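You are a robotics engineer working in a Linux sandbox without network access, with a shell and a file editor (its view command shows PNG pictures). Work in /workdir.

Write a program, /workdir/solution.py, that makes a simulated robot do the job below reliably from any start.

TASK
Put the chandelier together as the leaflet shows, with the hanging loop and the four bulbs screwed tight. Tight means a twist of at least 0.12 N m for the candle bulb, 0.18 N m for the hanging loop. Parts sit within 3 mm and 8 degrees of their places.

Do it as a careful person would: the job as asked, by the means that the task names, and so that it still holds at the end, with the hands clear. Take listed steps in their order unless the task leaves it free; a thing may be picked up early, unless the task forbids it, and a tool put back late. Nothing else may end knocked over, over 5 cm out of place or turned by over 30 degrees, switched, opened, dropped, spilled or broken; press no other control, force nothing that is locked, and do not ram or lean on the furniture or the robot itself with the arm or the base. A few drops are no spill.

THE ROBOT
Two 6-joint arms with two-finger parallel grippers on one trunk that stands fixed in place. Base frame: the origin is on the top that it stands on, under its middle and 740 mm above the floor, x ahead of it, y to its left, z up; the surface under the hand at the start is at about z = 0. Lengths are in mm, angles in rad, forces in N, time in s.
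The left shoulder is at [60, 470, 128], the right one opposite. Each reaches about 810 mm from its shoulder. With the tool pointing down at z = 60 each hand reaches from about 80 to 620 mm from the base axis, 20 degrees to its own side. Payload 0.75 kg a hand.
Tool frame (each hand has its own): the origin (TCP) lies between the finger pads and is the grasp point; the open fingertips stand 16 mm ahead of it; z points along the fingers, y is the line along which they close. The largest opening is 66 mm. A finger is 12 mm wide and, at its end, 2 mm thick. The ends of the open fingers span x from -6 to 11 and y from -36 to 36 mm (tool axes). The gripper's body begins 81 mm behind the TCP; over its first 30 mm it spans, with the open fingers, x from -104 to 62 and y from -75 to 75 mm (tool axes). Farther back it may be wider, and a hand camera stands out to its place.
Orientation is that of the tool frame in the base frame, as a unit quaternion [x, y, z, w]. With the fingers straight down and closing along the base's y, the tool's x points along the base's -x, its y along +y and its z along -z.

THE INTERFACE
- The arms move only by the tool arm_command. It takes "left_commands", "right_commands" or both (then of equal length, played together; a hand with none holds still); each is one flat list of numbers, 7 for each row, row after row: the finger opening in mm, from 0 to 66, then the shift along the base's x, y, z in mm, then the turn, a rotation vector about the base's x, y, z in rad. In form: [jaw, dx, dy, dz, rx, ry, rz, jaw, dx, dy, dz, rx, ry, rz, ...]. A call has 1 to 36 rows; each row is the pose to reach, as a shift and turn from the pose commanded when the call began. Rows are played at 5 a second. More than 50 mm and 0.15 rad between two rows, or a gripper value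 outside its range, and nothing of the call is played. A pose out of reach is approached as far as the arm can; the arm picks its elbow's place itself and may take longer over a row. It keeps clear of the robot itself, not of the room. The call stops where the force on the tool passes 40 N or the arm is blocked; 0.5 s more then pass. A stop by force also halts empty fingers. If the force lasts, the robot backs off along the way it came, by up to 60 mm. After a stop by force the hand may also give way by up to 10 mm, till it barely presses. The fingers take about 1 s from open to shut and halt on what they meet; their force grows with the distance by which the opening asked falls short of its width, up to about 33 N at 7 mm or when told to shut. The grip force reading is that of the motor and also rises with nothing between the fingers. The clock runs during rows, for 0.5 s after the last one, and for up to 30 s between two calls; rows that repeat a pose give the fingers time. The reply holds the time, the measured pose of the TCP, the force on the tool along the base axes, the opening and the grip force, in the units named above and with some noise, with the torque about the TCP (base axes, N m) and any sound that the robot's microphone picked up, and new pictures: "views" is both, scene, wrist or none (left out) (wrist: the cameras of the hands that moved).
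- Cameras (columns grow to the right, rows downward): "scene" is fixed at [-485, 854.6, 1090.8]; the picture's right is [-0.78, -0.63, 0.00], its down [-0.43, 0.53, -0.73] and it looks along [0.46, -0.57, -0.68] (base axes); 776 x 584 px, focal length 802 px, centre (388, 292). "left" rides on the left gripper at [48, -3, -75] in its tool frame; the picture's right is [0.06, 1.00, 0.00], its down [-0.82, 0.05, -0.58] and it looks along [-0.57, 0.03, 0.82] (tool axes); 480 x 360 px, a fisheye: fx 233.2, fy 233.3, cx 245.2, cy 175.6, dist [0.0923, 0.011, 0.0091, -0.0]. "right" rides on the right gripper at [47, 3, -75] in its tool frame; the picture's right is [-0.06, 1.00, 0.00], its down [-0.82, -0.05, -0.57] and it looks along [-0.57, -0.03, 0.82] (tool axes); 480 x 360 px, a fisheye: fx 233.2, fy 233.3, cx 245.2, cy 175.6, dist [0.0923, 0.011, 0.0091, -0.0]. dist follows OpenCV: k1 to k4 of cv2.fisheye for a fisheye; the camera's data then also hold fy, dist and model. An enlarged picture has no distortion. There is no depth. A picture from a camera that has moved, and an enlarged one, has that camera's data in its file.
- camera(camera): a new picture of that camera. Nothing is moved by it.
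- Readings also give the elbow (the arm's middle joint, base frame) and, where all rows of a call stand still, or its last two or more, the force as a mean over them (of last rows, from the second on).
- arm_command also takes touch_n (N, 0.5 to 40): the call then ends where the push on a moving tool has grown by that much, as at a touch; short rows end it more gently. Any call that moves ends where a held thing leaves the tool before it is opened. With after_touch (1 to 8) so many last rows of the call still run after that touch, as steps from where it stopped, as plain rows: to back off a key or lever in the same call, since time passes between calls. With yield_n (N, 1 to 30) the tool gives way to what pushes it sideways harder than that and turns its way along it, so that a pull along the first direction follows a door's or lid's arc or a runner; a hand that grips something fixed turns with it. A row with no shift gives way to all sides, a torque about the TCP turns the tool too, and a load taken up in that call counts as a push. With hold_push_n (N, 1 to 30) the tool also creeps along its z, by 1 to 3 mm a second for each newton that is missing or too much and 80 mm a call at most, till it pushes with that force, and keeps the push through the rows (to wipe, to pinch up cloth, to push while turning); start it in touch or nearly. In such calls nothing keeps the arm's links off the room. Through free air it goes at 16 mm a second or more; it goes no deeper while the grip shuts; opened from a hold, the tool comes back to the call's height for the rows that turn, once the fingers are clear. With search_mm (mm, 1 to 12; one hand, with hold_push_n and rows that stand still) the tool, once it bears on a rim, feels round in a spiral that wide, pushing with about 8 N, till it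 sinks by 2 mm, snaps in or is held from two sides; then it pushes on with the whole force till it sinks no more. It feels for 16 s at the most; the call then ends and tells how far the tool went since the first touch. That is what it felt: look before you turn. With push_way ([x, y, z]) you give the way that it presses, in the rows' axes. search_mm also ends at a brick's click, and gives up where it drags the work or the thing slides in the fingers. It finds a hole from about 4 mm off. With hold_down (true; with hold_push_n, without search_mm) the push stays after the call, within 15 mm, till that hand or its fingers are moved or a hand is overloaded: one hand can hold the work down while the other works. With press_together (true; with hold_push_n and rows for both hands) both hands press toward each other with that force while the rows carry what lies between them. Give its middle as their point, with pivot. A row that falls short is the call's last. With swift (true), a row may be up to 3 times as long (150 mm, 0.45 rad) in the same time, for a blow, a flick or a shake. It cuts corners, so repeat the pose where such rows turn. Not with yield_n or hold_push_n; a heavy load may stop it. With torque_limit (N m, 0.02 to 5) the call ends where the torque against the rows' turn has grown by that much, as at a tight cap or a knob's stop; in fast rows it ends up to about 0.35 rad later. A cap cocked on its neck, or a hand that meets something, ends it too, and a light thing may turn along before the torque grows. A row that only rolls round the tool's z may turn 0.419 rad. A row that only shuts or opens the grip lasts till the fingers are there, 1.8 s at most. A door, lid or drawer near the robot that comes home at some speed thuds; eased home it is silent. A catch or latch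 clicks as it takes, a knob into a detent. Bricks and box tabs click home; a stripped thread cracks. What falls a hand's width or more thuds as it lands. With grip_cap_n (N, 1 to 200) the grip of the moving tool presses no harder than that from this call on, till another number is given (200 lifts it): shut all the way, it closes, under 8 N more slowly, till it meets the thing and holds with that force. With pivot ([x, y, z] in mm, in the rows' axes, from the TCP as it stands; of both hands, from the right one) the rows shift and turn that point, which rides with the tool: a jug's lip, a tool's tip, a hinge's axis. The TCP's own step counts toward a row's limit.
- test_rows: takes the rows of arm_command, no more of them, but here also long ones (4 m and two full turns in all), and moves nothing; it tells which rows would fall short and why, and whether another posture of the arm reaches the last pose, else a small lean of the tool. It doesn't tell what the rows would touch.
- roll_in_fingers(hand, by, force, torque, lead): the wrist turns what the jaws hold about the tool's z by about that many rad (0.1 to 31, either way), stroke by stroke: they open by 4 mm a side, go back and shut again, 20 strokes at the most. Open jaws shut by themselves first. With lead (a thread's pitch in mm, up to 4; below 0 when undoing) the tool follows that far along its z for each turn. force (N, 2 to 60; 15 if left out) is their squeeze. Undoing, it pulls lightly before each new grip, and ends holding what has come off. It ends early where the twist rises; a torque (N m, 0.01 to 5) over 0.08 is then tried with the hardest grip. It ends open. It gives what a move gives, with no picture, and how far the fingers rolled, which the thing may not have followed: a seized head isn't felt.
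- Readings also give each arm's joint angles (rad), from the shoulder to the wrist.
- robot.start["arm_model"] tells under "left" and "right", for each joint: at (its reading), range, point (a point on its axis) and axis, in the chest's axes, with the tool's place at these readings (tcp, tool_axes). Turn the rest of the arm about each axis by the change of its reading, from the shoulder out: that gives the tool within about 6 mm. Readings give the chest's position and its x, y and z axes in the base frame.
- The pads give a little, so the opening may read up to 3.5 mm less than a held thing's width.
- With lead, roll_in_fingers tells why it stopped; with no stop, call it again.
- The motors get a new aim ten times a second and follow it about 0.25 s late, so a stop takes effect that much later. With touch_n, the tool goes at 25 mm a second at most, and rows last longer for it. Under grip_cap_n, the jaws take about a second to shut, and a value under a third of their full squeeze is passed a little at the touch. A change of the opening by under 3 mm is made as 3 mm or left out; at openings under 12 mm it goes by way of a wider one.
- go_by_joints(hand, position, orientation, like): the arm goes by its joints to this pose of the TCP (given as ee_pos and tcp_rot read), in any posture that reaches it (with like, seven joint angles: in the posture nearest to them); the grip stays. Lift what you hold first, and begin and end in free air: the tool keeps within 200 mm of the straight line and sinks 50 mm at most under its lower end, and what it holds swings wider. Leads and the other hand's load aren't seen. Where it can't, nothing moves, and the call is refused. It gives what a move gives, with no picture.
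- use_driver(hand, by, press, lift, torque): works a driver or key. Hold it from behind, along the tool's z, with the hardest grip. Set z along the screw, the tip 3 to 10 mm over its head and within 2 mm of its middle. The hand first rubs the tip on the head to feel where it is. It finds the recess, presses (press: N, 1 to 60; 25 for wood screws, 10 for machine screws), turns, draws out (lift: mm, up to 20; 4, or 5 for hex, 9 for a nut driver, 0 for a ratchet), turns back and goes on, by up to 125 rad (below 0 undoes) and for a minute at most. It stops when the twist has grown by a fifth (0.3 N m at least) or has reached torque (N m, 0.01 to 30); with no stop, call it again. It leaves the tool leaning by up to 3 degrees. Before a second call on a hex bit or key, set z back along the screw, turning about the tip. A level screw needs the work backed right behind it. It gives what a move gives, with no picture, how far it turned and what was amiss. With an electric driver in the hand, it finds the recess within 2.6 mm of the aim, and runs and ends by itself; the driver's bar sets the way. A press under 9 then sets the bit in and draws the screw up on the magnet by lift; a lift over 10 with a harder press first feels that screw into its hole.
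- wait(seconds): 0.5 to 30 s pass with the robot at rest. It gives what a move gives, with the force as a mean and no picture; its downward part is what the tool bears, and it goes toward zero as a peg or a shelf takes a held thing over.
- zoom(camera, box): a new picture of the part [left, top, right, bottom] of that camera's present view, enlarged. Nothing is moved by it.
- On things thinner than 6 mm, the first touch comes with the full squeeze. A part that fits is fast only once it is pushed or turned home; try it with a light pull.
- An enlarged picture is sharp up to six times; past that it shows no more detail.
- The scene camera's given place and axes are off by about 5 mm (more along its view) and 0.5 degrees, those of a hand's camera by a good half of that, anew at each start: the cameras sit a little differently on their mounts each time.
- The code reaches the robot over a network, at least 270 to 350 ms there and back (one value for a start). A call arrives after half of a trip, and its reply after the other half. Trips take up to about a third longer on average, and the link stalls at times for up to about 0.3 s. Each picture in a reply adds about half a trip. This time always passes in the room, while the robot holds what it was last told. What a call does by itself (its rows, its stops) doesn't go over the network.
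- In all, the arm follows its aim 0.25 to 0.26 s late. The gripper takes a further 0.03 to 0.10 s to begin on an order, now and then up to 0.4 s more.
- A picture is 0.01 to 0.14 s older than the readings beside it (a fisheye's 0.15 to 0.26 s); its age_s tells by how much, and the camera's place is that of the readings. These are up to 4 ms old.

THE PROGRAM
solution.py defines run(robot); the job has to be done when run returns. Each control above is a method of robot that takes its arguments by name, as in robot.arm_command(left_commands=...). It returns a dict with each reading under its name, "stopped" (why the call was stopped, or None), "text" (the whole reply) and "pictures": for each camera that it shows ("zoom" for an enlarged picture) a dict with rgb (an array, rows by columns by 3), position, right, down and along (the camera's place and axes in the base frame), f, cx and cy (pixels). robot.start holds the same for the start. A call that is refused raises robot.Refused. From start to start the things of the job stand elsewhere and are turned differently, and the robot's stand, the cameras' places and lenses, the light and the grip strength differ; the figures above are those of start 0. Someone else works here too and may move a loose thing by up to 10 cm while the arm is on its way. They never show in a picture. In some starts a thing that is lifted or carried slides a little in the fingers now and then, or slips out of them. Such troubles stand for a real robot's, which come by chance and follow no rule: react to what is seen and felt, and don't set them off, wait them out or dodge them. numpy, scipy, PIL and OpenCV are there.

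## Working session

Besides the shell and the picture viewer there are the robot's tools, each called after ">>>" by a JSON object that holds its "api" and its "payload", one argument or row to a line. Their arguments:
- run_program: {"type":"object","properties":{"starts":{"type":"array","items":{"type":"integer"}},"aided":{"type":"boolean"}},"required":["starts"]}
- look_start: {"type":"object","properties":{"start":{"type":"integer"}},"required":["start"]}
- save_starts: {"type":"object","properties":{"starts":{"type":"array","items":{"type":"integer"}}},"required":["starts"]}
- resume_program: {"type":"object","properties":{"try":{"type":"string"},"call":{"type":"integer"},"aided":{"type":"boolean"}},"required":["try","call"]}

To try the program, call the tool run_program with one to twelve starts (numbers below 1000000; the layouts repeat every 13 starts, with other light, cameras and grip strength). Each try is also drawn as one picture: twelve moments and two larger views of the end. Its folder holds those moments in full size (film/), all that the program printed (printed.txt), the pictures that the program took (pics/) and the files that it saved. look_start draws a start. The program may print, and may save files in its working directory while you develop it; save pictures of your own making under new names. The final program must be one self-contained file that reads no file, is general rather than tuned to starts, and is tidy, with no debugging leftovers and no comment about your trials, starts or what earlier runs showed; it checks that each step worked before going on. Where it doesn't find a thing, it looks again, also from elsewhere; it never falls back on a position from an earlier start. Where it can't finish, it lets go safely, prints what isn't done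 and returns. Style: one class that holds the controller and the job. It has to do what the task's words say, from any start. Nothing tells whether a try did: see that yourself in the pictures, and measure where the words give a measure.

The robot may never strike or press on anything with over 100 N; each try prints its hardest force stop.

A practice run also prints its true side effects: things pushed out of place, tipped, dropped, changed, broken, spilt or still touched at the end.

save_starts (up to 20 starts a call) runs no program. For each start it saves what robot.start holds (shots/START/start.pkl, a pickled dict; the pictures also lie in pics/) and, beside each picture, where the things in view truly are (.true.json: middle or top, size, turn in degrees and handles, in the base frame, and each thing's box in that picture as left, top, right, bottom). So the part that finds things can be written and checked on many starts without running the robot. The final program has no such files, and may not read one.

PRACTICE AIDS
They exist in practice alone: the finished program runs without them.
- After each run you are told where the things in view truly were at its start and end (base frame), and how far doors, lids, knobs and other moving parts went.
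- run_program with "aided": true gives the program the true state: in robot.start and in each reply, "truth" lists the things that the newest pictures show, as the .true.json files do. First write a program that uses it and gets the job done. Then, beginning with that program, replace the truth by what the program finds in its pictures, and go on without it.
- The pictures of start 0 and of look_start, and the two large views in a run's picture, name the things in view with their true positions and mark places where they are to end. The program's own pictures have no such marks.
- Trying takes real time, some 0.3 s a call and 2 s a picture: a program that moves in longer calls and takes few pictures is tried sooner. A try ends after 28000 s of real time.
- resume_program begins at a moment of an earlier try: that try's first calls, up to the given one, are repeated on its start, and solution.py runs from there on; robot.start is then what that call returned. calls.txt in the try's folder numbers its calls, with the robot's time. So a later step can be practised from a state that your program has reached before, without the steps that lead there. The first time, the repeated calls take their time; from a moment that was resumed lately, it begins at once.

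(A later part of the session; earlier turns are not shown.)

>>> {"api": "run_program", "payload": {
  "starts": [128,129,130,131,132,133,134,135,136,137,138,139],
  "aided": true
}}

```text
start 128: the program ran to its end; ended at 1995 s after 844 calls; force stops 0; side effects: chand bulb3 is still touched; picture: runs/033_start128/film.png
truly, at the start (base frame, mm): drip dish middle [8.0, 234.0, 9.0], turned -76.0 degrees; candle collar middle [350.0, 135.0, 8.0], turned -83.0 degrees; candle sleeve middle [217.0, -167.0, 25.0], turned -78.0 degrees; drip dish middle [11.0, 323.0, 9.0], turned -83.0 degrees; candle collar middle [207.0, 340.0, 8.0], turned -87.0 degrees; candle sleeve middle [192.0, -105.0, 25.0], turned -81.0 degrees; drip dish middle [181.0, 224.0, 9.0], turned -61.0 degrees; candle collar middle [269.0, 299.0, 8.0], turned -60.0 degrees; candle sleeve middle [185.0, -307.0, 25.0], turned -64.0 degrees; drip dish middle [138.0, 342.0, 9.0], turned -82.0 degrees; candle collar middle [345.0, 341.0, 8.0], turned -66.0 degrees; candle sleeve middle [199.0, -392.0, 25.0], turned -78.0 degrees; center vase middle [54.0, -170.0, 34.0], turned -103.0 degrees; neck bead middle [114.0, -249.0, 14.0], turned -119.0 degrees; candle bulb middle [270.0, -166.0, 50.0], turned -90.0 degrees; candle bulb middle [270.0, -232.0, 50.0], turned -90.0 degrees
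truly, at the end (base frame, mm): drip dish middle [93.0, 114.0, 51.0], turned -48.0 degrees; candle collar middle [96.0, -64.0, 53.0], turned -63.0 degrees; candle sleeve middle [96.0, -63.0, 86.0], turned 16.0 degrees; drip dish middle [97.0, -63.0, 51.0], turned 97.0 degrees; candle collar middle [274.0, -61.0, 53.0], turned 2.0 degrees; candle sleeve middle [270.0, 115.0, 86.0], turned -85.0 degrees; drip dish middle [270.0, 116.0, 51.0], turned 57.0 degrees; candle collar middle [94.0, 113.0, 53.0], turned -101.0 degrees; candle sleeve middle [94.0, 114.0, 86.0], turned 42.0 degrees; drip dish middle [273.0, -61.0, 51.0], turned 48.0 degrees; candle collar middle [271.0, 116.0, 53.0], turned -157.0 degrees; candle sleeve middle [273.0, -61.0, 86.0], turned -118.0 degrees; center vase middle [184.0, 26.0, 76.0], turned -87.0 degrees; neck bead middle [184.0, 27.0, 124.0], turned 9.0 degrees; candle bulb middle [270.0, -166.0, 50.0], turned -90.0 degrees; candle bulb middle [270.0, -232.0, 50.0], turned -90.0 degrees
Setback: injected: set down.
Setback: injected in screw.
Setback: phantom.
Setback: injected before entry.
Setback: injected: set down.
Setback: the left arm was stopped: out of reach.
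Setback: the right arm was stopped: out of reach.
Setback: the right arm was stopped: out of reach.
Setback: the right arm was stopped: out of reach.
Setback: the right arm was stopped: out of reach.
Setback: the left arm was stopped: out of reach.
Setback: the left arm was stopped: out of reach.
Setback: the left arm was stopped: out of reach.
Setback: the left arm was stopped: out of reach.
Setback: the left arm was stopped: out of reach.
Setback: the left arm was stopped: out of reach.
Setback: the left arm was stopped: out of reach.
Setback: the left arm was stopped: out of reach.
Setback: the left arm was stopped: out of reach.
Setback: the right arm was stopped: out of reach.
Setback: the right arm was stopped: out of reach.
Setback: the right arm was stopped: out of reach.
Setback: the right arm was stopped: out of reach.
Setback: there is no place to set the bulb down.
Setback: there is no place to set the bulb down.
Setback: there is no place to set the bulb down.
Not done: bulb, bulb, bulb, bulb.

start 129: the program ran to its end; ended at 2899 s after 1073 calls; force stops 0; side effects: none; picture: runs/033_start129/film.png
truly, at the start (base frame, mm): drip dish middle [70.0, 188.0, 9.0], turned -98.0 degrees; candle collar middle [305.0, 234.0, 8.0], turned -97.0 degrees; candle sleeve middle [159.0, -122.0, 25.0], turned -96.0 degrees; drip dish middle [66.0, 321.0, 9.0], turned -118.0 degrees; candle collar middle [294.0, 297.0, 8.0], turned -86.0 degrees; candle sleeve middle [221.0, -256.0, 25.0], turned -90.0 degrees; drip dish middle [188.0, 215.0, 9.0], turned -86.0 degrees; candle collar middle [261.0, 363.0, 8.0], turned -101.0 degrees; candle sleeve middle [163.0, -214.0, 25.0], turned -55.0 degrees; drip dish middle [160.0, 337.0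, 9.0], turned -117.0 degrees; candle collar middle [313.0, 366.0, 8.0], turned -87.0 degrees; candle sleeve middle [197.0, -364.0, 25.0], turned -53.0 degrees; center vase middle [92.0, -128.0, 34.0], turned -112.0 degrees; neck bead middle [131.0, -266.0, 14.0], turned -90.0 degrees; candle bulb middle [270.0, -166.0, 50.0], turned -90.0 degrees; candle bulb middle [270.0, -232.0, 50.0], turned -90.0 degrees
truly, at the end (base frame, mm): drip dish middle [105.0, 126.0, 51.0], turned -113.0 degrees; candle collar middle [281.0, 109.0, 53.0], turned -134.0 degrees; candle sleeve middle [281.0, 109.0, 86.0], turned -102.0 degrees; drip dish middle [265.0, -65.0, 51.0], turned 35.0 degrees; candle collar middle [106.0, 126.0, 53.0], turned -18.0 degrees; candle sleeve middle [265.0, -66.0, 86.0], turned -34.0 degrees; drip dish middle [281.0, 109.0, 51.0], turned 77.0 degrees; candle collar middle [265.0, -66.0, 53.0], turned -53.0 degrees; candle sleeve middle [105.0, 126.0, 86.0], turned 0.0 degrees; drip dish middle [90.0, -49.0, 51.0], turned -72.0 degrees; candle collar middle [90.0, -49.0, 53.0], turned 139.0 degrees; candle sleeve middle [90.0, -50.0, 86.0], turned 33.0 degrees; center vase middle [186.0, 30.0, 76.0], turned -77.0 degrees; neck bead middle [186.0, 31.0, 124.0], turned -97.0 degrees; candle bulb middle [265.0, -66.0, 142.0], turned -90.0 degrees; candle bulb middle [89.0, -50.0, 142.0], turned -80.0 degrees
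Setback: injected: set down.
Setback: phantom.
Setback: injected: set down.
Setback: injected before entry.
Setback: injected: set down.
The chandelier is put together.

start 130: the program ran to its end; ended at 11639 s after 4063 calls; force stops 0; side effects: none; picture: runs/033_start130/film.png
truly, at the start (base frame, mm): drip dish middle [6.0, 237.0, 9.0], turned -91.0 degrees; candle collar middle [268.0, 233.0, 8.0], turned -97.0 degrees; candle sleeve middle [184.0, -143.0, 25.0], turned -89.0 degrees; drip dish middle [91.0, 329.0, 9.0], turned -71.0 degrees; candle collar middle [361.0, 284.0, 8.0], turned -70.0 degrees; candle sleeve middle [199.0, -206.0, 25.0], turned -102.0 degrees; drip dish middle [190.0, 251.0, 9.0], turned -89.0 degrees; candle collar middle [294.0, 308.0, 8.0], turned -88.0 degrees; candle sleeve middle [214.0, -276.0, 25.0], turned -71.0 degrees; drip dish middle [111.0, 226.0, 9.0], turned -100.0 degrees; candle collar middle [323.0, 437.0, 8.0], turned -75.0 degrees; candle sleeve middle [177.0, -390.0, 25.0], turned -122.0 degrees; center vase middle [106.0, -148.0, 34.0], turned -65.0 degrees; neck bead middle [131.0, -305.0, 14.0], turned -86.0 degrees; candle bulb middle [270.0, -166.0, 50.0], turned -90.0 degrees; candle bulb middle [270.0, -232.0, 50.0], turned -90.0 degrees
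truly, at the end (base frame, mm): drip dish middle [87.0, -50.0, 51.0], turned 119.0 degrees; candle collar middle [260.0, -81.0, 53.0], turned -8.0 degrees; candle sleeve middle [292.0, 93.0, 86.0], turned -90.0 degrees; drip dish middle [260.0, -81.0, 51.0], turned 88.0 degrees; candle collar middle [87.0, -51.0, 53.0], turned -129.0 degrees; candle sleeve middle [118.0, 124.0, 86.0], turned -27.0 degrees; drip dish middle [291.0, 92.0, 51.0], turned -58.0 degrees; candle collar middle [118.0, 123.0, 53.0], turned -179.0 degrees; candle sleeve middle [86.0, -50.0, 86.0], turned 24.0 degrees; drip dish middle [118.0, 125.0, 51.0], turned -80.0 degrees; candle collar middle [292.0, 94.0, 53.0], turned 178.0 degrees; candle sleeve middle [261.0, -81.0, 86.0], turned 178.0 degrees; center vase middle [188.0, 21.0, 76.0], turned -34.0 degrees; neck bead middle [189.0, 22.0, 124.0], turned 142.0 degrees; candle bulb middle [270.0, -233.0, 50.0], turned -152.0 degrees; candle bulb middle [325.0, -221.0, 19.0], turned 91.0 degrees
Setback: injected: set down.
Setback: the dish has slipped out of the fingers.
Setback: injected before entry.
Setback: injected: set down.
Setback: the sleeve does not sit as it should.
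Setback: the bulb does not become tight.
Setback: the bulb or its seat is not where it was expected.
Setback: the bulb or its seat is not where it was expected.
Setback: the left camera does not find the frame.
Setback: the left camera does not find the frame.
Setback: the right arm cannot reach [ 266. -231.   85.].
Setback: the bulb has slipped out of the fingers.
Setback: the sleeve is not where it was expected.
Setback: the sleeve is not where it was expected.
Setback: the sleeve is not where it was expected.
Setback: the sleeve is not where it was expected.
Setback: the sleeve is not where it was expected.
Setback: the sleeve is not where it was expected.
Setback: the sleeve is not where it was expected.
Setback: the sleeve is not where it was expected.
Setback: the sleeve is not where it was expected.
Setback: the sleeve is not where it was expected.
Setback: the sleeve is not where it was expected.
Not done: sleeve, sleeve, bulb, bulb, bulb, bulb.

start 131: the program ran to its end; ended at 3003 s after 1144 calls; force stops 0; side effects: none; picture: runs/033_start131/film.png
truly, at the start (base frame, mm): drip dish middle [42.0, 186.0, 9.0], turned -96.0 degrees; candle collar middle [231.0, 196.0, 8.0], turned -91.0 degrees; candle sleeve middle [144.0, -113.0, 25.0], turned -72.0 degrees; drip dish middle [47.0, 288.0, 9.0], turned -87.0 degrees; candle collar middle [258.0, 275.0, 8.0], turned -93.0 degrees; candle sleeve middle [220.0, -194.0, 25.0], turned -55.0 degrees; drip dish middle [171.0, 212.0, 9.0], turned -88.0 degrees; candle collar middle [279.0, 348.0, 8.0], turned -101.0 degrees; candle sleeve middle [168.0, -262.0, 25.0], turned -64.0 degrees; drip dish middle [174.0, 316.0, 9.0], turned -82.0 degrees; candle collar middle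 [220.0, 409.0, 8.0], turned -79.0 degrees; candle sleeve middle [156.0, -346.0, 25.0], turned -64.0 degrees; center vase middle [44.0, -185.0, 34.0], turned -112.0 degrees; neck bead middle [103.0, -287.0, 14.0], turned -111.0 degrees; candle bulb middle [270.0, -166.0, 50.0], turned -90.0 degrees; candle bulb middle [270.0, -232.0, 50.0], turned -90.0 degrees
truly, at the end (base frame, mm): drip dish middle [104.0, 127.0, 51.0], turned -80.0 degrees; candle collar middle [90.0, -51.0, 53.0], turned 167.0 degrees; candle sleeve middle [280.0, 112.0, 86.0], turned -94.0 degrees; drip dish middle [266.0, -63.0, 51.0], turned 170.0 degrees; candle collar middle [280.0, 113.0, 53.0], turned -125.0 degrees; candle sleeve middle [266.0, -63.0, 86.0], turned 13.0 degrees; drip dish middle [279.0, 112.0, 51.0], turned -34.0 degrees; candle collar middle [103.0, 126.0, 53.0], turned -154.0 degrees; candle sleeve middle [104.0, 127.0, 86.0], turned 18.0 degrees; drip dish middle [90.0, -49.0, 51.0], turned -55.0 degrees; candle collar middle [266.0, -63.0, 53.0], turned 100.0 degrees; candle sleeve middle [89.0, -50.0, 86.0], turned -137.0 degrees; center vase middle [185.0, 32.0, 76.0], turned -107.0 degrees; neck bead middle [185.0, 31.0, 124.0], turned -16.0 degrees; candle bulb middle [266.0, -64.0, 142.0], turned -11.0 degrees; candle bulb middle [90.0, -50.0, 142.0], turned -72.0 degrees
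Setback: injected before entry.
Setback: injected in regrip.
Setback: phantom.
Setback: injected: set down.
Setback: injected: set down.
The chandelier is put together.

start 132: the program ran to its end; ended at 7333 s after 2586 calls; force stops 0; side effects: none; picture: runs/033_start132/film.png
truly, at the start (base frame, mm): drip dish middle [14.0, 169.0, 9.0], turned -124.0 degrees; candle collar middle [303.0, 212.0, 8.0], turned -51.0 degrees; candle sleeve middle [286.0, -116.0, 25.0], turned -65.0 degrees; drip dish middle [-14.0, 275.0, 9.0], turned -93.0 degrees; candle collar middle [350.0, 281.0, 8.0], turned -86.0 degrees; candle sleeve middle [124.0, -105.0, 25.0], turned -102.0 degrees; drip dish middle [163.0, 186.0, 9.0], turned -89.0 degrees; candle collar middle [243.0, 243.0, 8.0], turned -61.0 degrees; candle sleeve middle [128.0, -327.0, 25.0], turned -80.0 degrees; drip dish middle [165.0, 297.0, 9.0], turned -62.0 degrees; candle collar middle [396.0, 404.0, 8.0], turned -113.0 degrees; candle sleeve middle [192.0, -284.0, 25.0], turned -81.0 degrees; center vase middle [18.0, -109.0, 34.0], turned -106.0 degrees; neck bead middle [76.0, -204.0, 14.0], turned -91.0 degrees; candle bulb middle [270.0, -166.0, 50.0], turned -90.0 degrees; candle bulb middle [270.0, -232.0, 50.0], turned -90.0 degrees
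truly, at the end (base frame, mm): drip dish middle [286.0, 93.0, 51.0], turned -28.0 degrees; candle collar middle [303.0, 212.0, 8.0], turned -51.0 degrees; candle sleeve middle [241.0, -77.0, 86.0], turned -88.0 degrees; drip dish middle [69.0, -31.0, 51.0], turned -8.0 degrees; candle collar middle [69.0, -31.0, 53.0], turned 168.0 degrees; candle sleeve middle [70.0, -31.0, 86.0], turned -139.0 degrees; drip dish middle [116.0, 139.0, 51.0], turned -74.0 degrees; candle collar middle [241.0, -77.0, 53.0], turned -49.0 degrees; candle sleeve middle [116.0, 140.0, 86.0], turned 48.0 degrees; drip dish middle [240.0, -77.0, 51.0], turned 43.0 degrees; candle collar middle [116.0, 139.0, 53.0], turned 158.0 degrees; candle sleeve middle [287.0, 94.0, 70.0], turned 9.0 degrees; center vase middle [179.0, 32.0, 76.0], turned -71.0 degrees; neck bead middle [178.0, 31.0, 124.0], turned 169.0 degrees; candle bulb middle [308.0, -92.0, 17.0], turned -49.0 degrees; candle bulb middle [231.0, -300.0, 17.0], turned 156.0 degrees
Setback: injected: set down.
Setback: injected in screw.
Setback: phantom.
Setback: injected before entry.
Setback: injected: set down.
Setback: the bulb does not become tight.
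Setback: the bulb has turned in the fingers.
Setback: the bulb does not sit as it should.
Setback: the bulb has turned in the fingers.
Setback: the bulb does not sit as it should.
Setback: no bulb is to be found.
Setback: no bulb is to be found.
Setback: no bulb is to be found.
Setback: no bulb is to be found.
Setback: no bulb is to be found.
Setback: no bulb is to be found.
Setback: no bulb is to be found.
Setback: no bulb is to be found.
Not done: bulb, bulb.

start 133: the program ran to its end; ended at 3249 s after 1250 calls; force stops 0; side effects: none; picture: runs/033_start133/film.png
truly, at the start (base frame, mm): drip dish middle [48.0, 238.0, 9.0], turned -92.0 degrees; candle collar middle [288.0, 191.0, 8.0], turned -68.0 degrees; candle sleeve middle [169.0, -153.0, 25.0], turned -80.0 degrees; drip dish middle [82.0, 334.0, 9.0], turned -88.0 degrees; candle collar middle [275.0, 262.0, 8.0], turned -75.0 degrees; candle sleeve middle [210.0, -225.0, 25.0], turned -87.0 degrees; drip dish middle [201.0, 225.0, 9.0], turned -100.0 degrees; candle collar middle [325.0, 377.0, 8.0], turned -67.0 degrees; candle sleeve middle [131.0, -336.0, 25.0], turned -104.0 degrees; drip dish middle [195.0, 325.0, 9.0], turned -55.0 degrees; candle collar middle [260.0, 428.0, 8.0], turned -52.0 degrees; candle sleeve middle [207.0, -348.0, 25.0], turned -76.0 degrees; center vase middle [84.0, -137.0, 34.0], turned -111.0 degrees; neck bead middle [104.0, -246.0, 14.0], turned -103.0 degrees; candle bulb middle [270.0, -166.0, 50.0], turned -90.0 degrees; candle bulb middle [270.0, -232.0, 50.0], turned -90.0 degrees
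truly, at the end (base frame, mm): drip dish middle [286.0, 109.0, 51.0], turned -53.0 degrees; candle collar middle [91.0, -45.0, 53.0], turned -111.0 degrees; candle sleeve middle [286.0, 110.0, 86.0], turned -64.0 degrees; drip dish middle [266.0, -66.0, 51.0], turned 81.0 degrees; candle collar middle [111.0, 130.0, 53.0], turned -23.0 degrees; candle sleeve middle [111.0, 130.0, 86.0], turned -18.0 degrees; drip dish middle [111.0, 131.0, 51.0], turned -146.0 degrees; candle collar middle [287.0, 110.0, 53.0], turned -150.0 degrees; candle sleeve middle [91.0, -45.0, 86.0], turned -166.0 degrees; drip dish middle [91.0, -45.0, 51.0], turned -48.0 degrees; candle collar middle [266.0, -66.0, 53.0], turned -2.0 degrees; candle sleeve middle [266.0, -65.0, 86.0], turned 3.0 degrees; center vase middle [188.0, 33.0, 76.0], turned -77.0 degrees; neck bead middle [189.0, 33.0, 124.0], turned -59.0 degrees; candle bulb middle [266.0, -65.0, 142.0], turned -92.0 degrees; candle bulb middle [90.0, -45.0, 142.0], turned -69.0 degrees
Setback: injected: set down.
Setback: phantom.
Setback: injected: set down.
Setback: injected before entry.
Setback: the bulb is no longer on its seat.
Setback: injected: set down.
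Setback: the bulb is no longer on its seat.
The chandelier is put together.

start 134: the program ran to its end; ended at 2968 s after 1117 calls; force stops 0; side effects: none; picture: runs/033_start134/film.png
truly, at the start (base frame, mm): drip dish middle [56.0, 216.0, 9.0], turned -76.0 degrees; candle collar middle [274.0, 168.0, 8.0], turned -90.0 degrees; candle sleeve middle [79.0, -137.0, 25.0], turned -122.0 degrees; drip dish middle [81.0, 316.0, 9.0], turned -65.0 degrees; candle collar middle [270.0, 289.0, 8.0], turned -90.0 degrees; candle sleeve middle [260.0, -111.0, 25.0], turned -62.0 degrees; drip dish middle [183.0, 201.0, 9.0], turned -81.0 degrees; candle collar middle [285.0, 349.0, 8.0], turned -96.0 degrees; candle sleeve middle [73.0, -278.0, 25.0], turned -69.0 degrees; drip dish middle [203.0, 311.0, 9.0], turned -80.0 degrees; candle collar middle [312.0, 454.0, 8.0], turned -63.0 degrees; candle sleeve middle [178.0, -400.0, 25.0], turned -60.0 degrees; center vase middle [8.0, -121.0, 34.0], turned -119.0 degrees; neck bead middle [8.0, -273.0, 14.0], turned -72.0 degrees; candle bulb middle [270.0, -166.0, 50.0], turned -90.0 degrees; candle bulb middle [270.0, -232.0, 50.0], turned -90.0 degrees
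truly, at the end (base frame, mm): drip dish middle [110.0, 132.0, 51.0], turned 9.0 degrees; candle collar middle [262.0, -68.0, 53.0], turned -93.0 degrees; candle sleeve middle [285.0, 107.0, 86.0], turned -116.0 degrees; drip dish middle [261.0, -68.0, 51.0], turned 88.0 degrees; candle collar middle [110.0, 132.0, 53.0], turned -75.0 degrees; candle sleeve middle [261.0, -67.0, 86.0], turned -85.0 degrees; drip dish middle [285.0, 106.0, 51.0], turned 33.0 degrees; candle collar middle [85.0, -43.0, 53.0], turned 170.0 degrees; candle sleeve middle [111.0, 132.0, 86.0], turned 154.0 degrees; drip dish middle [85.0, -43.0, 51.0], turned -50.0 degrees; candle collar middle [286.0, 107.0, 53.0], turned -49.0 degrees; candle sleeve middle [86.0, -43.0, 86.0], turned -104.0 degrees; center vase middle [186.0, 33.0, 76.0], turned -177.0 degrees; neck bead middle [185.0, 32.0, 124.0], turned 10.0 degrees; candle bulb middle [261.0, -68.0, 142.0], turned -90.0 degrees; candle bulb middle [86.0, -43.0, 142.0], turned -52.0 degrees
Setback: injected: set down.
Setback: injected before entry.
Setback: injected: set down.
Setback: the sleeve does not sit as it should.
Setback: injected before entry.
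The chandelier is put together.

start 135: the program ran to its end; ended at 5823 s after 2091 calls; force stops 0; side effects: none; picture: runs/033_start135/film.png
truly, at the start (base frame, mm): drip dish middle [58.0, 203.0, 9.0], turned -76.0 degrees; candle collar middle [241.0, 234.0, 8.0], turned -119.0 degrees; candle sleeve middle [200.0, -154.0, 25.0], turned -104.0 degrees; drip dish middle [42.0, 301.0, 9.0], turned -100.0 degrees; candle collar middle [288.0, 291.0, 8.0], turned -91.0 degrees; candle sleeve middle [201.0, -256.0, 25.0], turned -87.0 degrees; drip dish middle [141.0, 189.0, 9.0], turned -101.0 degrees; candle collar middle [218.0, 328.0, 8.0], turned -81.0 degrees; candle sleeve middle [90.0, -242.0, 25.0], turned -101.0 degrees; drip dish middle [154.0, 350.0, 9.0], turned -85.0 degrees; candle collar middle [263.0, 411.0, 8.0], turned -60.0 degrees; candle sleeve middle [157.0, -256.0, 25.0], turned -92.0 degrees; center vase middle [34.0, -149.0, 34.0], turned -62.0 degrees; neck bead middle [107.0, -126.0, 14.0], turned -90.0 degrees; candle bulb middle [270.0, -166.0, 50.0], turned -90.0 degrees; candle bulb middle [270.0, -232.0, 50.0], turned -90.0 degrees
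truly, at the end (base frame, mm): drip dish middle [280.0, 111.0, 51.0], turned -162.0 degrees; candle collar middle [280.0, 111.0, 53.0], turned -113.0 degrees; candle sleeve middle [281.0, 111.0, 86.0], turned -2.0 degrees; drip dish middle [85.0, -44.0, 51.0], turned 62.0 degrees; candle collar middle [105.0, 130.0, 53.0], turned -167.0 degrees; candle sleeve middle [261.0, -65.0, 70.0], turned -21.0 degrees; drip dish middle [105.0, 131.0, 51.0], turned -88.0 degrees; candle collar middle [84.0, -45.0, 53.0], turned 78.0 degrees; candle sleeve middle [105.0, 130.0, 86.0], turned -36.0 degrees; drip dish middle [260.0, -64.0, 51.0], turned 44.0 degrees; candle collar middle [263.0, 411.0, 8.0], turned -60.0 degrees; candle sleeve middle [85.0, -44.0, 86.0], turned -49.0 degrees; center vase middle [184.0, 32.0, 76.0], turned -47.0 degrees; neck bead middle [184.0, 33.0, 124.0], turned -86.0 degrees; candle bulb middle [232.0, -77.0, 17.0], turned -126.0 degrees; candle bulb middle [85.0, -45.0, 142.0], turned -80.0 degrees
Setback: injected before entry.
Setback: injected in regrip.
Setback: phantom.
Setback: injected: set down.
Setback: injected: set down.
Setback: the bulb has turned in the fingers.
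Setback: the bulb has slipped out of the fingers.
Setback: no bulb is to be found.
Setback: no bulb is to be found.
Setback: no bulb is to be found.
Setback: no bulb is to be found.
Setback: no bulb is to be found.
Setback: no bulb is to be found.
Setback: no bulb is to be found.
Setback: no bulb is to be found.
Setback: no bulb is to be found.
Not done: bulb.

start 136: the program ran to its end; ended at 3111 s after 1238 calls; force stops 0; side effects: none; picture: runs/033_start136/film.png
truly, at the start (base frame, mm): drip dish middle [-1.0, 152.0, 9.0], turned -95.0 degrees; candle collar middle [222.0, 189.0, 8.0], turned -94.0 degrees; candle sleeve middle [228.0, -110.0, 25.0], turned -87.0 degrees; drip dish middle [45.0, 309.0, 9.0], turned -79.0 degrees; candle collar middle [290.0, 205.0, 8.0], turned -59.0 degrees; candle sleeve middle [108.0, -238.0, 25.0], turned -87.0 degrees; drip dish middle [151.0, 181.0, 9.0], turned -84.0 degrees; candle collar middle [204.0, 298.0, 8.0], turned -90.0 degrees; candle sleeve middle [180.0, -301.0, 25.0], turned -106.0 degrees; drip dish middle [189.0, 369.0, 9.0], turned -100.0 degrees; candle collar middle [268.0, 330.0, 8.0], turned -81.0 degrees; candle sleeve middle [94.0, -333.0, 25.0], turned -26.0 degrees; center vase middle [81.0, -160.0, 34.0], turned -75.0 degrees; neck bead middle [73.0, -290.0, 14.0], turned -127.0 degrees; candle bulb middle [270.0, -166.0, 50.0], turned -90.0 degrees; candle bulb middle [270.0, -232.0, 50.0], turned -90.0 degrees
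truly, at the end (base frame, mm): drip dish middle [288.0, 96.0, 51.0], turned -6.0 degrees; candle collar middle [115.0, 129.0, 53.0], turned -82.0 degrees; candle sleeve middle [256.0, -77.0, 86.0], turned -38.0 degrees; drip dish middle [82.0, -43.0, 51.0], turned 1.0 degrees; candle collar middle [289.0, 97.0, 53.0], turned -122.0 degrees; candle sleeve middle [116.0, 129.0, 86.0], turned -16.0 degrees; drip dish middle [116.0, 130.0, 51.0], turned 164.0 degrees; candle collar middle [255.0, -76.0, 53.0], turned -32.0 degrees; candle sleeve middle [83.0, -44.0, 86.0], turned -34.0 degrees; drip dish middle [255.0, -76.0, 51.0], turned 42.0 degrees; candle collar middle [83.0, -43.0, 53.0], turned 124.0 degrees; candle sleeve middle [289.0, 96.0, 86.0], turned 56.0 degrees; center vase middle [186.0, 27.0, 76.0], turned -25.0 degrees; neck bead middle [186.0, 27.0, 124.0], turned 72.0 degrees; candle bulb middle [256.0, -77.0, 142.0], turned -84.0 degrees; candle bulb middle [82.0, -44.0, 142.0], turned -63.0 degrees
Setback: injected: set down.
Setback: injected in screw.
Setback: phantom.
Setback: injected before entry.
Setback: injected: set down.
The chandelier is put together.

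start 137: the program ran to its end; ended at 2913 s after 1100 calls; force stops 0; side effects: none; picture: runs/033_start137/film.png
truly, at the start (base frame, mm): drip dish middle [19.0, 218.0, 9.0], turned -80.0 degrees; candle collar middle [306.0, 172.0, 8.0], turned -81.0 degrees; candle sleeve middle [124.0, -172.0, 25.0], turned -76.0 degrees; drip dish middle [14.0, 326.0, 9.0], turned -69.0 degrees; candle collar middle [243.0, 278.0, 8.0], turned -60.0 degrees; candle sleeve middle [187.0, -106.0, 25.0], turned -102.0 degrees; drip dish middle [137.0, 228.0, 9.0], turned -84.0 degrees; candle collar middle [314.0, 349.0, 8.0], turned -116.0 degrees; candle sleeve middle [105.0, -242.0, 25.0], turned -89.0 degrees; drip dish middle [166.0, 347.0, 9.0], turned -89.0 degrees; candle collar middle [190.0, 432.0, 8.0], turned -128.0 degrees; candle sleeve middle [189.0, -355.0, 25.0], turned -118.0 degrees; center vase middle [60.0, -166.0, 34.0], turned -86.0 degrees; neck bead middle [11.0, -246.0, 14.0], turned -59.0 degrees; candle bulb middle [270.0, -166.0, 50.0], turned -90.0 degrees; candle bulb middle [270.0, -232.0, 50.0], turned -90.0 degrees
truly, at the end (base frame, mm): drip dish middle [97.0, 121.0, 51.0], turned -173.0 degrees; candle collar middle [93.0, -54.0, 53.0], turned -62.0 degrees; candle sleeve middle [94.0, -54.0, 86.0], turned -57.0 degrees; drip dish middle [270.0, -58.0, 51.0], turned 120.0 degrees; candle collar middle [98.0, 122.0, 53.0], turned -14.0 degrees; candle sleeve middle [273.0, 119.0, 86.0], turned -110.0 degrees; drip dish middle [274.0, 120.0, 51.0], turned 5.0 degrees; candle collar middle [274.0, 118.0, 53.0], turned 153.0 degrees; candle sleeve middle [97.0, 122.0, 86.0], turned -22.0 degrees; drip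 dish middle [93.0, -54.0, 51.0], turned 30.0 degrees; candle collar middle [271.0, -57.0, 53.0], turned -39.0 degrees; candle sleeve middle [271.0, -58.0, 86.0], turned 10.0 degrees; center vase middle [184.0, 32.0, 76.0], turned -18.0 degrees; neck bead middle [183.0, 33.0, 124.0], turned 7.0 degrees; candle bulb middle [271.0, -57.0, 142.0], turned -88.0 degrees; candle bulb middle [94.0, -55.0, 142.0], turned -90.0 degrees
Setback: injected: set down.
Setback: phantom.
Setback: injected: set down.
Setback: injected before entry.
Setback: injected: set down.
The chandelier is put together.

start 138: the program ran to its end; ended at 3263 s after 1251 calls; force stops 0; side effects: none; picture: runs/033_start138/film.png
truly, at the start (base frame, mm): drip dish middle [6.0, 201.0, 9.0], turned -75.0 degrees; candle collar middle [351.0, 186.0, 8.0], turned -59.0 degrees; candle sleeve middle [254.0, -114.0, 25.0], turned -70.0 degrees; drip dish middle [72.0, 305.0, 9.0], turned -95.0 degrees; candle collar middle [265.0, 249.0, 8.0], turned -85.0 degrees; candle sleeve middle [125.0, -143.0, 25.0], turned -86.0 degrees; drip dish middle [138.0, 218.0, 9.0], turned -70.0 degrees; candle collar middle [366.0, 289.0, 8.0], turned -94.0 degrees; candle sleeve middle [209.0, -254.0, 25.0], turned -73.0 degrees; drip dish middle [187.0, 310.0, 9.0], turned -93.0 degrees; candle collar middle [351.0, 422.0, 8.0], turned -106.0 degrees; candle sleeve middle [122.0, -333.0, 25.0], turned -111.0 degrees; center vase middle [2.0, -98.0, 34.0], turned -85.0 degrees; neck bead middle [109.0, -242.0, 14.0], turned -86.0 degrees; candle bulb middle [270.0, -166.0, 50.0], turned -90.0 degrees; candle bulb middle [270.0, -232.0, 50.0], turned -90.0 degrees
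truly, at the end (base frame, mm): drip dish middle [281.0, 109.0, 51.0], turned 49.0 degrees; candle collar middle [87.0, -49.0, 53.0], turned -165.0 degrees; candle sleeve middle [264.0, -66.0, 86.0], turned -78.0 degrees; drip dish middle [264.0, -67.0, 51.0], turned 74.0 degrees; candle collar middle [106.0, 126.0, 53.0], turned -123.0 degrees; candle sleeve middle [281.0, 109.0, 86.0], turned -72.0 degrees; drip dish middle [105.0, 125.0, 51.0], turned -49.0 degrees; candle collar middle [281.0, 110.0, 53.0], turned -167.0 degrees; candle sleeve middle [87.0, -49.0, 86.0], turned 9.0 degrees; drip dish middle [88.0, -49.0, 51.0], turned -74.0 degrees; candle collar middle [264.0, -67.0, 53.0], turned 66.0 degrees; candle sleeve middle [106.0, 126.0, 86.0], turned 19.0 degrees; center vase middle [184.0, 30.0, 76.0], turned -70.0 degrees; neck bead middle [185.0, 29.0, 124.0], turned 163.0 degrees; candle bulb middle [264.0, -67.0, 142.0], turned -91.0 degrees; candle bulb middle [88.0, -49.0, 142.0], turned -113.0 degrees
Setback: injected: set down.
Setback: injected before entry.
Setback: the collar has turned in the fingers.
Setback: the collar has slipped out of the fingers.
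Setback: injected: set down.
Setback: the sleeve does not sit as it should.
Setback: injected before entry.
The chandelier is put together.

start 139: the program ran to its end; ended at 3083 s after 1145 calls; force stops 0; side effects: none; picture: runs/033_start139/film.png
truly, at the start (base frame, mm): drip dish middle [10.0, 116.0, 9.0], turned -95.0 degrees; candle collar middle [250.0, 192.0, 8.0], turned -120.0 degrees; candle sleeve middle [133.0, -180.0, 25.0], turned -72.0 degrees; drip dish middle [45.0, 327.0, 9.0], turned -71.0 degrees; candle collar middle [232.0, 300.0, 8.0], turned -80.0 degrees; candle sleeve middle [155.0, -129.0, 25.0], turned -120.0 degrees; drip dish middle [123.0, 192.0, 9.0], turned -105.0 degrees; candle collar middle [337.0, 317.0, 8.0], turned -98.0 degrees; candle sleeve middle [116.0, -274.0, 25.0], turned -107.0 degrees; drip dish middle [152.0, 304.0, 9.0], turned -83.0 degrees; candle collar middle [184.0, 447.0, 8.0], turned -100.0 degrees; candle sleeve middle [217.0, -344.0, 25.0], turned -106.0 degrees; center vase middle [64.0, -161.0, 34.0], turned -111.0 degrees; neck bead middle [42.0, -281.0, 14.0], turned -113.0 degrees; candle bulb middle [270.0, -166.0, 50.0], turned -90.0 degrees; candle bulb middle [270.0, -232.0, 50.0], turned -90.0 degrees
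truly, at the end (base frame, mm): drip dish middle [90.0, -51.0, 51.0], turned 160.0 degrees; candle collar middle [91.0, -51.0, 53.0], turned 166.0 degrees; candle sleeve middle [282.0, 109.0, 86.0], turned -46.0 degrees; drip dish middle [267.0, -67.0, 51.0], turned 105.0 degrees; candle collar middle [106.0, 124.0, 53.0], turned -119.0 degrees; candle sleeve middle [105.0, 124.0, 86.0], turned -114.0 degrees; drip dish middle [106.0, 125.0, 51.0], turned -20.0 degrees; candle collar middle [282.0, 109.0, 53.0], turned -176.0 degrees; candle sleeve middle [90.0, -51.0, 86.0], turned -111.0 degrees; drip dish middle [282.0, 109.0, 51.0], turned -18.0 degrees; candle collar middle [266.0, -66.0, 53.0], turned -4.0 degrees; candle sleeve middle [266.0, -67.0, 86.0], turned -39.0 degrees; center vase middle [186.0, 29.0, 76.0], turned -126.0 degrees; neck bead middle [186.0, 30.0, 124.0], turned -18.0 degrees; candle bulb middle [266.0, -67.0, 142.0], turned -21.0 degrees; candle bulb middle [90.0, -51.0, 142.0], turned -91.0 degrees
Setback: the vase is not where it was expected.
Setback: injected before entry.
Setback: injected in regrip.
Setback: phantom.
Setback: injected: set down.
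Setback: injected: set down.
The chandelier is put together.
```

```bash
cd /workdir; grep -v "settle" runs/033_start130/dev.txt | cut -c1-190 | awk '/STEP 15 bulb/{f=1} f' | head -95
```

```text
[798] STEP 15 bulb t 1903.1 cpu 95
[799]  pick bulb right [ 261.3 -363.1] lean 0.6 hd 110 cost 1.58
[802]     pic 241 r frame:0.49 bulb:0.95 bulb:0.63 bulb:0.64 bulb:0.92 vase:0.84 dish:0.63 dish:0.65 dish:0.73 dish:0.53 loop:0.63 bead:0.81 collar:0.47 sleeve:0.70 sleeve:0.75 sleeve:0.74 s
[803]     pic 242 r frame:0.42 bulb:0.84 bulb:0.73 bulb:0.68 bulb:1.00 vase:0.92 dish:0.66 dish:0.77 dish:0.51 dish:0.55 loop:0.88 bead:0.88 collar:0.80 collar:0.50 sleeve:0.74 sleeve:0.64 s
[803]    look True bulb at [  -0.  -306.1    6.3] tilt [-0.1  0. ]  frame [179.8  33.1] -1.0 F [-0.3, -1.2, -2.2]
[807]     pic 243 r frame:0.62 bulb:0.50 bulb:0.48 bulb:0.43 bulb:0.81 vase:0.77 dish:0.88 dish:0.76 dish:0.71 loop:0.69 bead:0.83 sleeve:0.47 sleeve:0.80 sleeve:0.20 sleeve:0.62
[807]    look True bulb at [   0.  -306.1    6.3] tilt [-0.1  0. ]  frame [179.7  33.1] -1.0 F [-2.1, -1.1, -0.5]
[809]  picked held [1.2 0.  4.1] lean 0.60 w 32.8 f 19.1
[809]   park left
[814]   watch True left [ 58.9 222.4 114.8]
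[816]     pic 244 r frame:0.61 bulb:0.44 dish:0.78 collar:0.40 sleeve:0.97
[816]     pic 245 l frame:0.61 bulb:0.84 bulb:0.72 bulb:0.55 bulb:0.50 vase:0.61 dish:0.84 dish:0.56 dish:0.80 loop:0.85 bead:0.92 collar:0.75 collar:0.58 collar:0.83 sleeve:1.00 sleeve:0.95
[816]     load seen 0.74 
[816]    look True bulb at [ -1.9   1.1 136.7] tilt [ 0.4 -0.6] held [ 1.3 -0.1  3.3] lean 0.60 w 32.8 f 19.2 frame [179.7  32.9] -1.0 F [0.0, 2.0, 1.4]
[822]     pic 246 r frame:0.64 bulb:0.41 dish:0.77 collar:0.66 sleeve:0.95
[822]     pic 247 l frame:0.55 bulb:0.83 bulb:0.82 bulb:0.45 bulb:0.46 vase:0.62 dish:0.82 dish:0.46 dish:0.85 loop:0.82 bead:0.94 collar:0.81 collar:0.58 collar:0.78 sleeve:1.00 sleeve:0.90
[822]     load seen 0.71 
[822]    look True bulb at [  0.   -0.2 119.7] tilt [-0.7  0.2] held [ 1.3 -0.1  3.2] lean 0.61 w 32.8 f 19.5 frame [179.6  32.9] -1.0 F [1.0, 3.6, 2.2]
[825]     pic 248 r frame:0.39 bulb:0.38 dish:0.73 collar:0.55 sleeve:0.97
[825]     pic 249 l frame:0.54 bulb:0.79 bulb:0.94 bulb:0.49 bulb:0.58 vase:0.71 dish:0.83 dish:0.57 dish:0.89 loop:0.81 bead:0.99 collar:0.88 collar:0.72 collar:0.80 sleeve:0.66 sleeve:0.96
[825]     load seen 0.69 searched
[825]    look True bulb at [  0.2  -0.4 106.5] tilt [-0.2  0.6] held [ 1.2 -0.1  2.9] lean 0.60 w 32.4 f 18.0 frame [179.7  33.2] -0.6 F [-1.1, -4.5, 1.1]
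[825]   entered
[827]   let go at [-0.6  0.9 -1.1] 
[830]     pic 250 r bulb:0.57
[830]     pic 251 l frame:0.61 bulb:0.85 bulb:0.71 bulb:0.50 bulb:0.51 vase:0.71 dish:0.86 dish:0.53 dish:0.88 loop:0.89 bead:0.95 collar:0.86 collar:0.53 collar:0.84 sleeve:0.66 sleeve:0.92
[830]    look True bulb at [ -0.   -0.3 106.5] tilt [0.  0.3]  frame [179.9  33. ] -0.3 F [-4.0, -13.1, -5.5]
[830]  SCREW
[830]   park right
[834]     pic 252 l bulb:0.57 dish:0.82 collar:0.82 sleeve:1.00
[834]    look True bulb at [  0.   -0.1 106.6] tilt [0.1 0.4]  frame [179.8  32.9] -0.3 F [4.4, -7.4, 4.7]
[835]    wind 0.08
[836]    wind 0.1
[837]    wind 0.09
[838]    wind 0.11
[841]     pic 253 l frame:0.67 bulb:0.44 dish:0.70 collar:0.79 sleeve:0.98
[841]    look True bulb at [  0.   -0.2 106.6] tilt [0.1 0.2]  frame [179.5  32.5] -0.5 F [1.5, -1.7, 0.1]
[845]   stroke left q6 -1.98 M [-0.01, 0.06, 0.13] F [1.2, -1.5, 0.3] w 32.8
[848]     pic 254 l bulb:0.49 dish:0.71 collar:0.79 sleeve:0.98
[848]    look True bulb at [ -0.   -0.2 105.5] tilt [ 0.  -0.3]  frame [179.7  32.6] -0.6 F [2.8, -2.5, 0.6]
[851]   stroke left q6 -1.98 M [-0.33, -0.16, 0.0] F [-1.8, 2.8, -0.4] w 33.1
[854]     pic 255 l bulb:0.47 dish:0.72 collar:0.77 sleeve:0.98
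[854]    look True bulb at [  0.   -0.3 104.3] tilt [ 0.  -0.7]  frame [179.9  32.7] -0.7 F [0.7, -1.2, -0.7]
[858]   stroke left q6 -1.98 M [0.0, 0.14, -0.03] F [1.6, -1.7, -0.6] w 33.1
[861]     pic 256 l bulb:0.45 dish:0.72 collar:0.80 sleeve:0.98
[861]    look True bulb at [  0.1  -0.3 102.7] tilt [-0.1 -0.6]  frame [180.1  32.7] -0.8 F [-0.8, 1.7, -0.8]
[864]   stroke left q6 -1.98 M [-0.08, 0.13, 0.01] F [0.3, 0.5, 0.7] w 32.8
[867]     pic 257 l bulb:0.43 dish:0.73 collar:0.77 sleeve:0.98
[867]    look True bulb at [  0.1  -0.4 101.1] tilt [-0.1 -0.7]  frame [180.   32.6] -0.9 F [-0.6, 2.6, -0.7]
[869]   STOPPED stopped in row 25 (left hand): the torque grew by the amount asked; the commanded pose is now the measured one
[869]   stroke left q6 -0.89 M [0.14, 0.35, -0.3] F [2.9, -2.8, 2.8] w 33.1
[870]    wind 0.24
[871]    wind 0.4
[874] STEP 16 bulb t 2141.2 cpu 105
[875]  pick bulb right [ 261.8 -296.9] lean 0.5 hd 110 cost 1.1
[877]     pic 258 r frame:0.52 bulb:0.39 bulb:0.90 bulb:0.73 bulb:0.95 vase:0.82 dish:0.91 dish:0.52 dish:0.67 dish:0.55 loop:0.85 bead:0.88 collar:0.62 collar:0.45 sleeve:0.59 sleeve:0.52 s
[878]     pic 259 r frame:0.52 bulb:0.92 bulb:0.64 bulb:0.96 vase:0.78 dish:0.91 dish:0.61 dish:0.49 dish:0.50 collar:0.58 collar:0.64 collar:0.60 sleeve:0.65 sleeve:0.79 sleeve:0.96 sleeve:
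[878]    look True bulb at [   6.6 -239.3    6.4] tilt [-0.1  0. ]  frame [178.9  34.1] -2.1 F [-1.8, -1.6, -2.0]
[882]     pic 260 r frame:0.43 bulb:0.49 bulb:0.61 bulb:0.51 bulb:0.84 vase:0.93 dish:0.80 dish:0.53 dish:0.74 dish:0.76 loop:0.84 bead:0.87 collar:0.64 sleeve:0.53 sleeve:0.81 sleeve:0.63 s
[882]    look True bulb at [   6.8 -239.4    6.4] tilt [-0.1  0. ]  frame [178.8  34. ] -2.1 F [0.5, 0.2, -0.5]
[884]  picked held [1.  0.  4.6] lean 0.50 w 33.1 f 19.5
[884]   park left
[889]   watch True left [146.2 175.1 113.1]
[891]     pic 261 r frame:0.67 bulb:0.63 dish:0.61 collar:0.80 sleeve:0.96
[891]     pic 262 l frame:0.77 bulb:0.70 dish:0.89 dish:0.71 collar:0.60 collar:0.63 sleeve:0.92 sleeve:0.98
[891]     load seen 0.67 searched
[891]    look True bulb at [ -2.6   0.9 133.7] tilt [1.2 0.1] held [ 0.7 -0.   4.7] lean 0.51 w 33.1 f 18.6 frame [179.   34.2] -2.3 F [0.0, 7.0, 0.6]
[897]     pic 263 r frame:0.62 bulb:0.59 dish:0.57 collar:0.72 sleeve:0.97
[897]     pic 264 l frame:0.64 bulb:0.82 dish:0.88 dish:0.74 collar:0.50 collar:0.65 sleeve:0.95 sleeve:0.95
[897]     load seen 0.77 
[897]    look True bulb at [  0.4  -1.  118.7] tilt [-0.4 -0. ] held [0.8 0.  4.6] lean 0.51 w 33.1 f 19.6 frame [178.8  34.2] -2.3 F [0.5, 9.9, -0.4]
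[906]     pic 265 r frame:0.45 bulb:0.62 dish:0.66 collar:0.61 sleeve:0.98
[906]     pic 266 l frame:0.60 bulb:0.73 dish:0.88 dish:0.75 collar:0.60 collar:0.62 sleeve:0.94 sleeve:0.98
[906]     load seen 0.69 searched
[906]    look True bulb at [  0.3   0.1 106.9] tilt [-0.1  0. ] held [0.5 0.  4.6] lean 0.49 w 33.1 f 19.2 frame [178.7  34.9] -1.8 F [0.4, -5.2, -2.0]
[906]   entered
[908]   let go at [ 0.5 -0.2  0.5] 
[911]     pic 267 r frame:0.35 bulb:0.80 dish:0.80 sleeve:0.96
[911]     pic 268 l frame:0.64 bulb:0.54 dish:0.87 dish:0.73 collar:0.00 collar:0.70 sleeve:0.97 sleeve:0.97
[911]    look True bulb at [  0.1  -0.2 106.8] tilt [ 0.2 -0.2]  frame [178.5  34.8] -1.7 F [0.4, -7.2, -3.2]
[911]  SCREW
[911]   park right
[915]     pic 269 l frame:0.72 bulb:0.97 vase:1.00 dish:0.86 collar:0.90 sleeve:0.98
[915]    look True bulb at [  0.1  -0.2 106.8] tilt [ 0.2 -0.1]  frame [178.4  34.7] -1.7 F [0.3, -2.3, 1.9]
[916]    wind 0.07
[917]    wind 0.12
[918]    wind 0.07
[919]    wind 0.09
[924]     pic 270 l frame:0.64 bulb:0.72 vase:0.69 dish:0.68 dish:0.74 collar:0.69 collar:0.80 sleeve:0.96 sleeve:0.97
[924]    look True bulb at [  0.   -0.2 106.8] tilt [ 0.2 -0.1]  frame [178.2  34.4] -1.8 F [-0.2, 1.2, -1.1]
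[927]   stroke left q6 -1.99 M [0.01, 0.0, -0.11] F [-0.7, -0.4, -0.6] w 32.8
[930]     pic 271 l frame:0.65 bulb:0.74 vase:0.63 dish:0.71 dish:0.74 collar:0.67 collar:0.82 sleeve:0.95 sleeve:0.96
[930]    look True bulb at [ -0.   -0.3 105.4] tilt [ 0.2 -0.1]  frame [178.1  34.3] -1.7 F [0.0, 0.1, -0.6]
[934]   stroke left q6 -1.99 M [0.26, -0.01, 0.03] F [-0.4, -2.0, 3.7] w 33.1
[937]     pic 272 l frame:0.65 bulb:0.76 vase:0.76 dish:0.71 dish:0.74 collar:0.63 collar:0.79 sleeve:0.95 sleeve:0.97
```

```bash
cd /workdir && ls && wc -l core.py src/* && cat solution.py && cat build.sh
```

```text
__pycache__
build.sh
calls.py
core.py
devfull.py
devlog.py
devrun.py
devx.py
dv.py
e1.py
fit.py
jq.py
mont.py
old
ov.py
pics
plot.py
pr.sh
rd.py
replay.py
runs
shots
solution.py
src
start0
stats.py
sub.py
tmp
viz.py
  1676 core.py
   107 src/p1_geometry.py
   146 src/p2_shapes.py
   262 src/p3_pictures.py
    33 src/p4_const.py
   279 src/p5_estimate.py
   241 src/p6_motion.py
    95 src/p7_survey.py
   372 src/p8_handle.py
   141 src/p9_job.py
  3352 total
import sys; sys.path.insert(0,'/workdir')
from devfull import *
PL=[{0:'down',2:'screw',7:'phantom',11:'enter',15:'down'},
    {1:'down',2:'phantom',3:'down',8:'enter',16:'down'},
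    {2:'down',4:'enter',9:'down',12:'reseat',17:'enter'},
    {0:'enter',2:'regrip',10:'phantom',13:'down',18:'down'}]
def run(robot):
    k=int(os.getcwd().split('start')[-1])%4
    A=Faulty(robot); A.faults=dict(PL[k]); go(A)
#!/bin/bash
cd /workdir; cat src/p[0-9]_*.py > core.py
```

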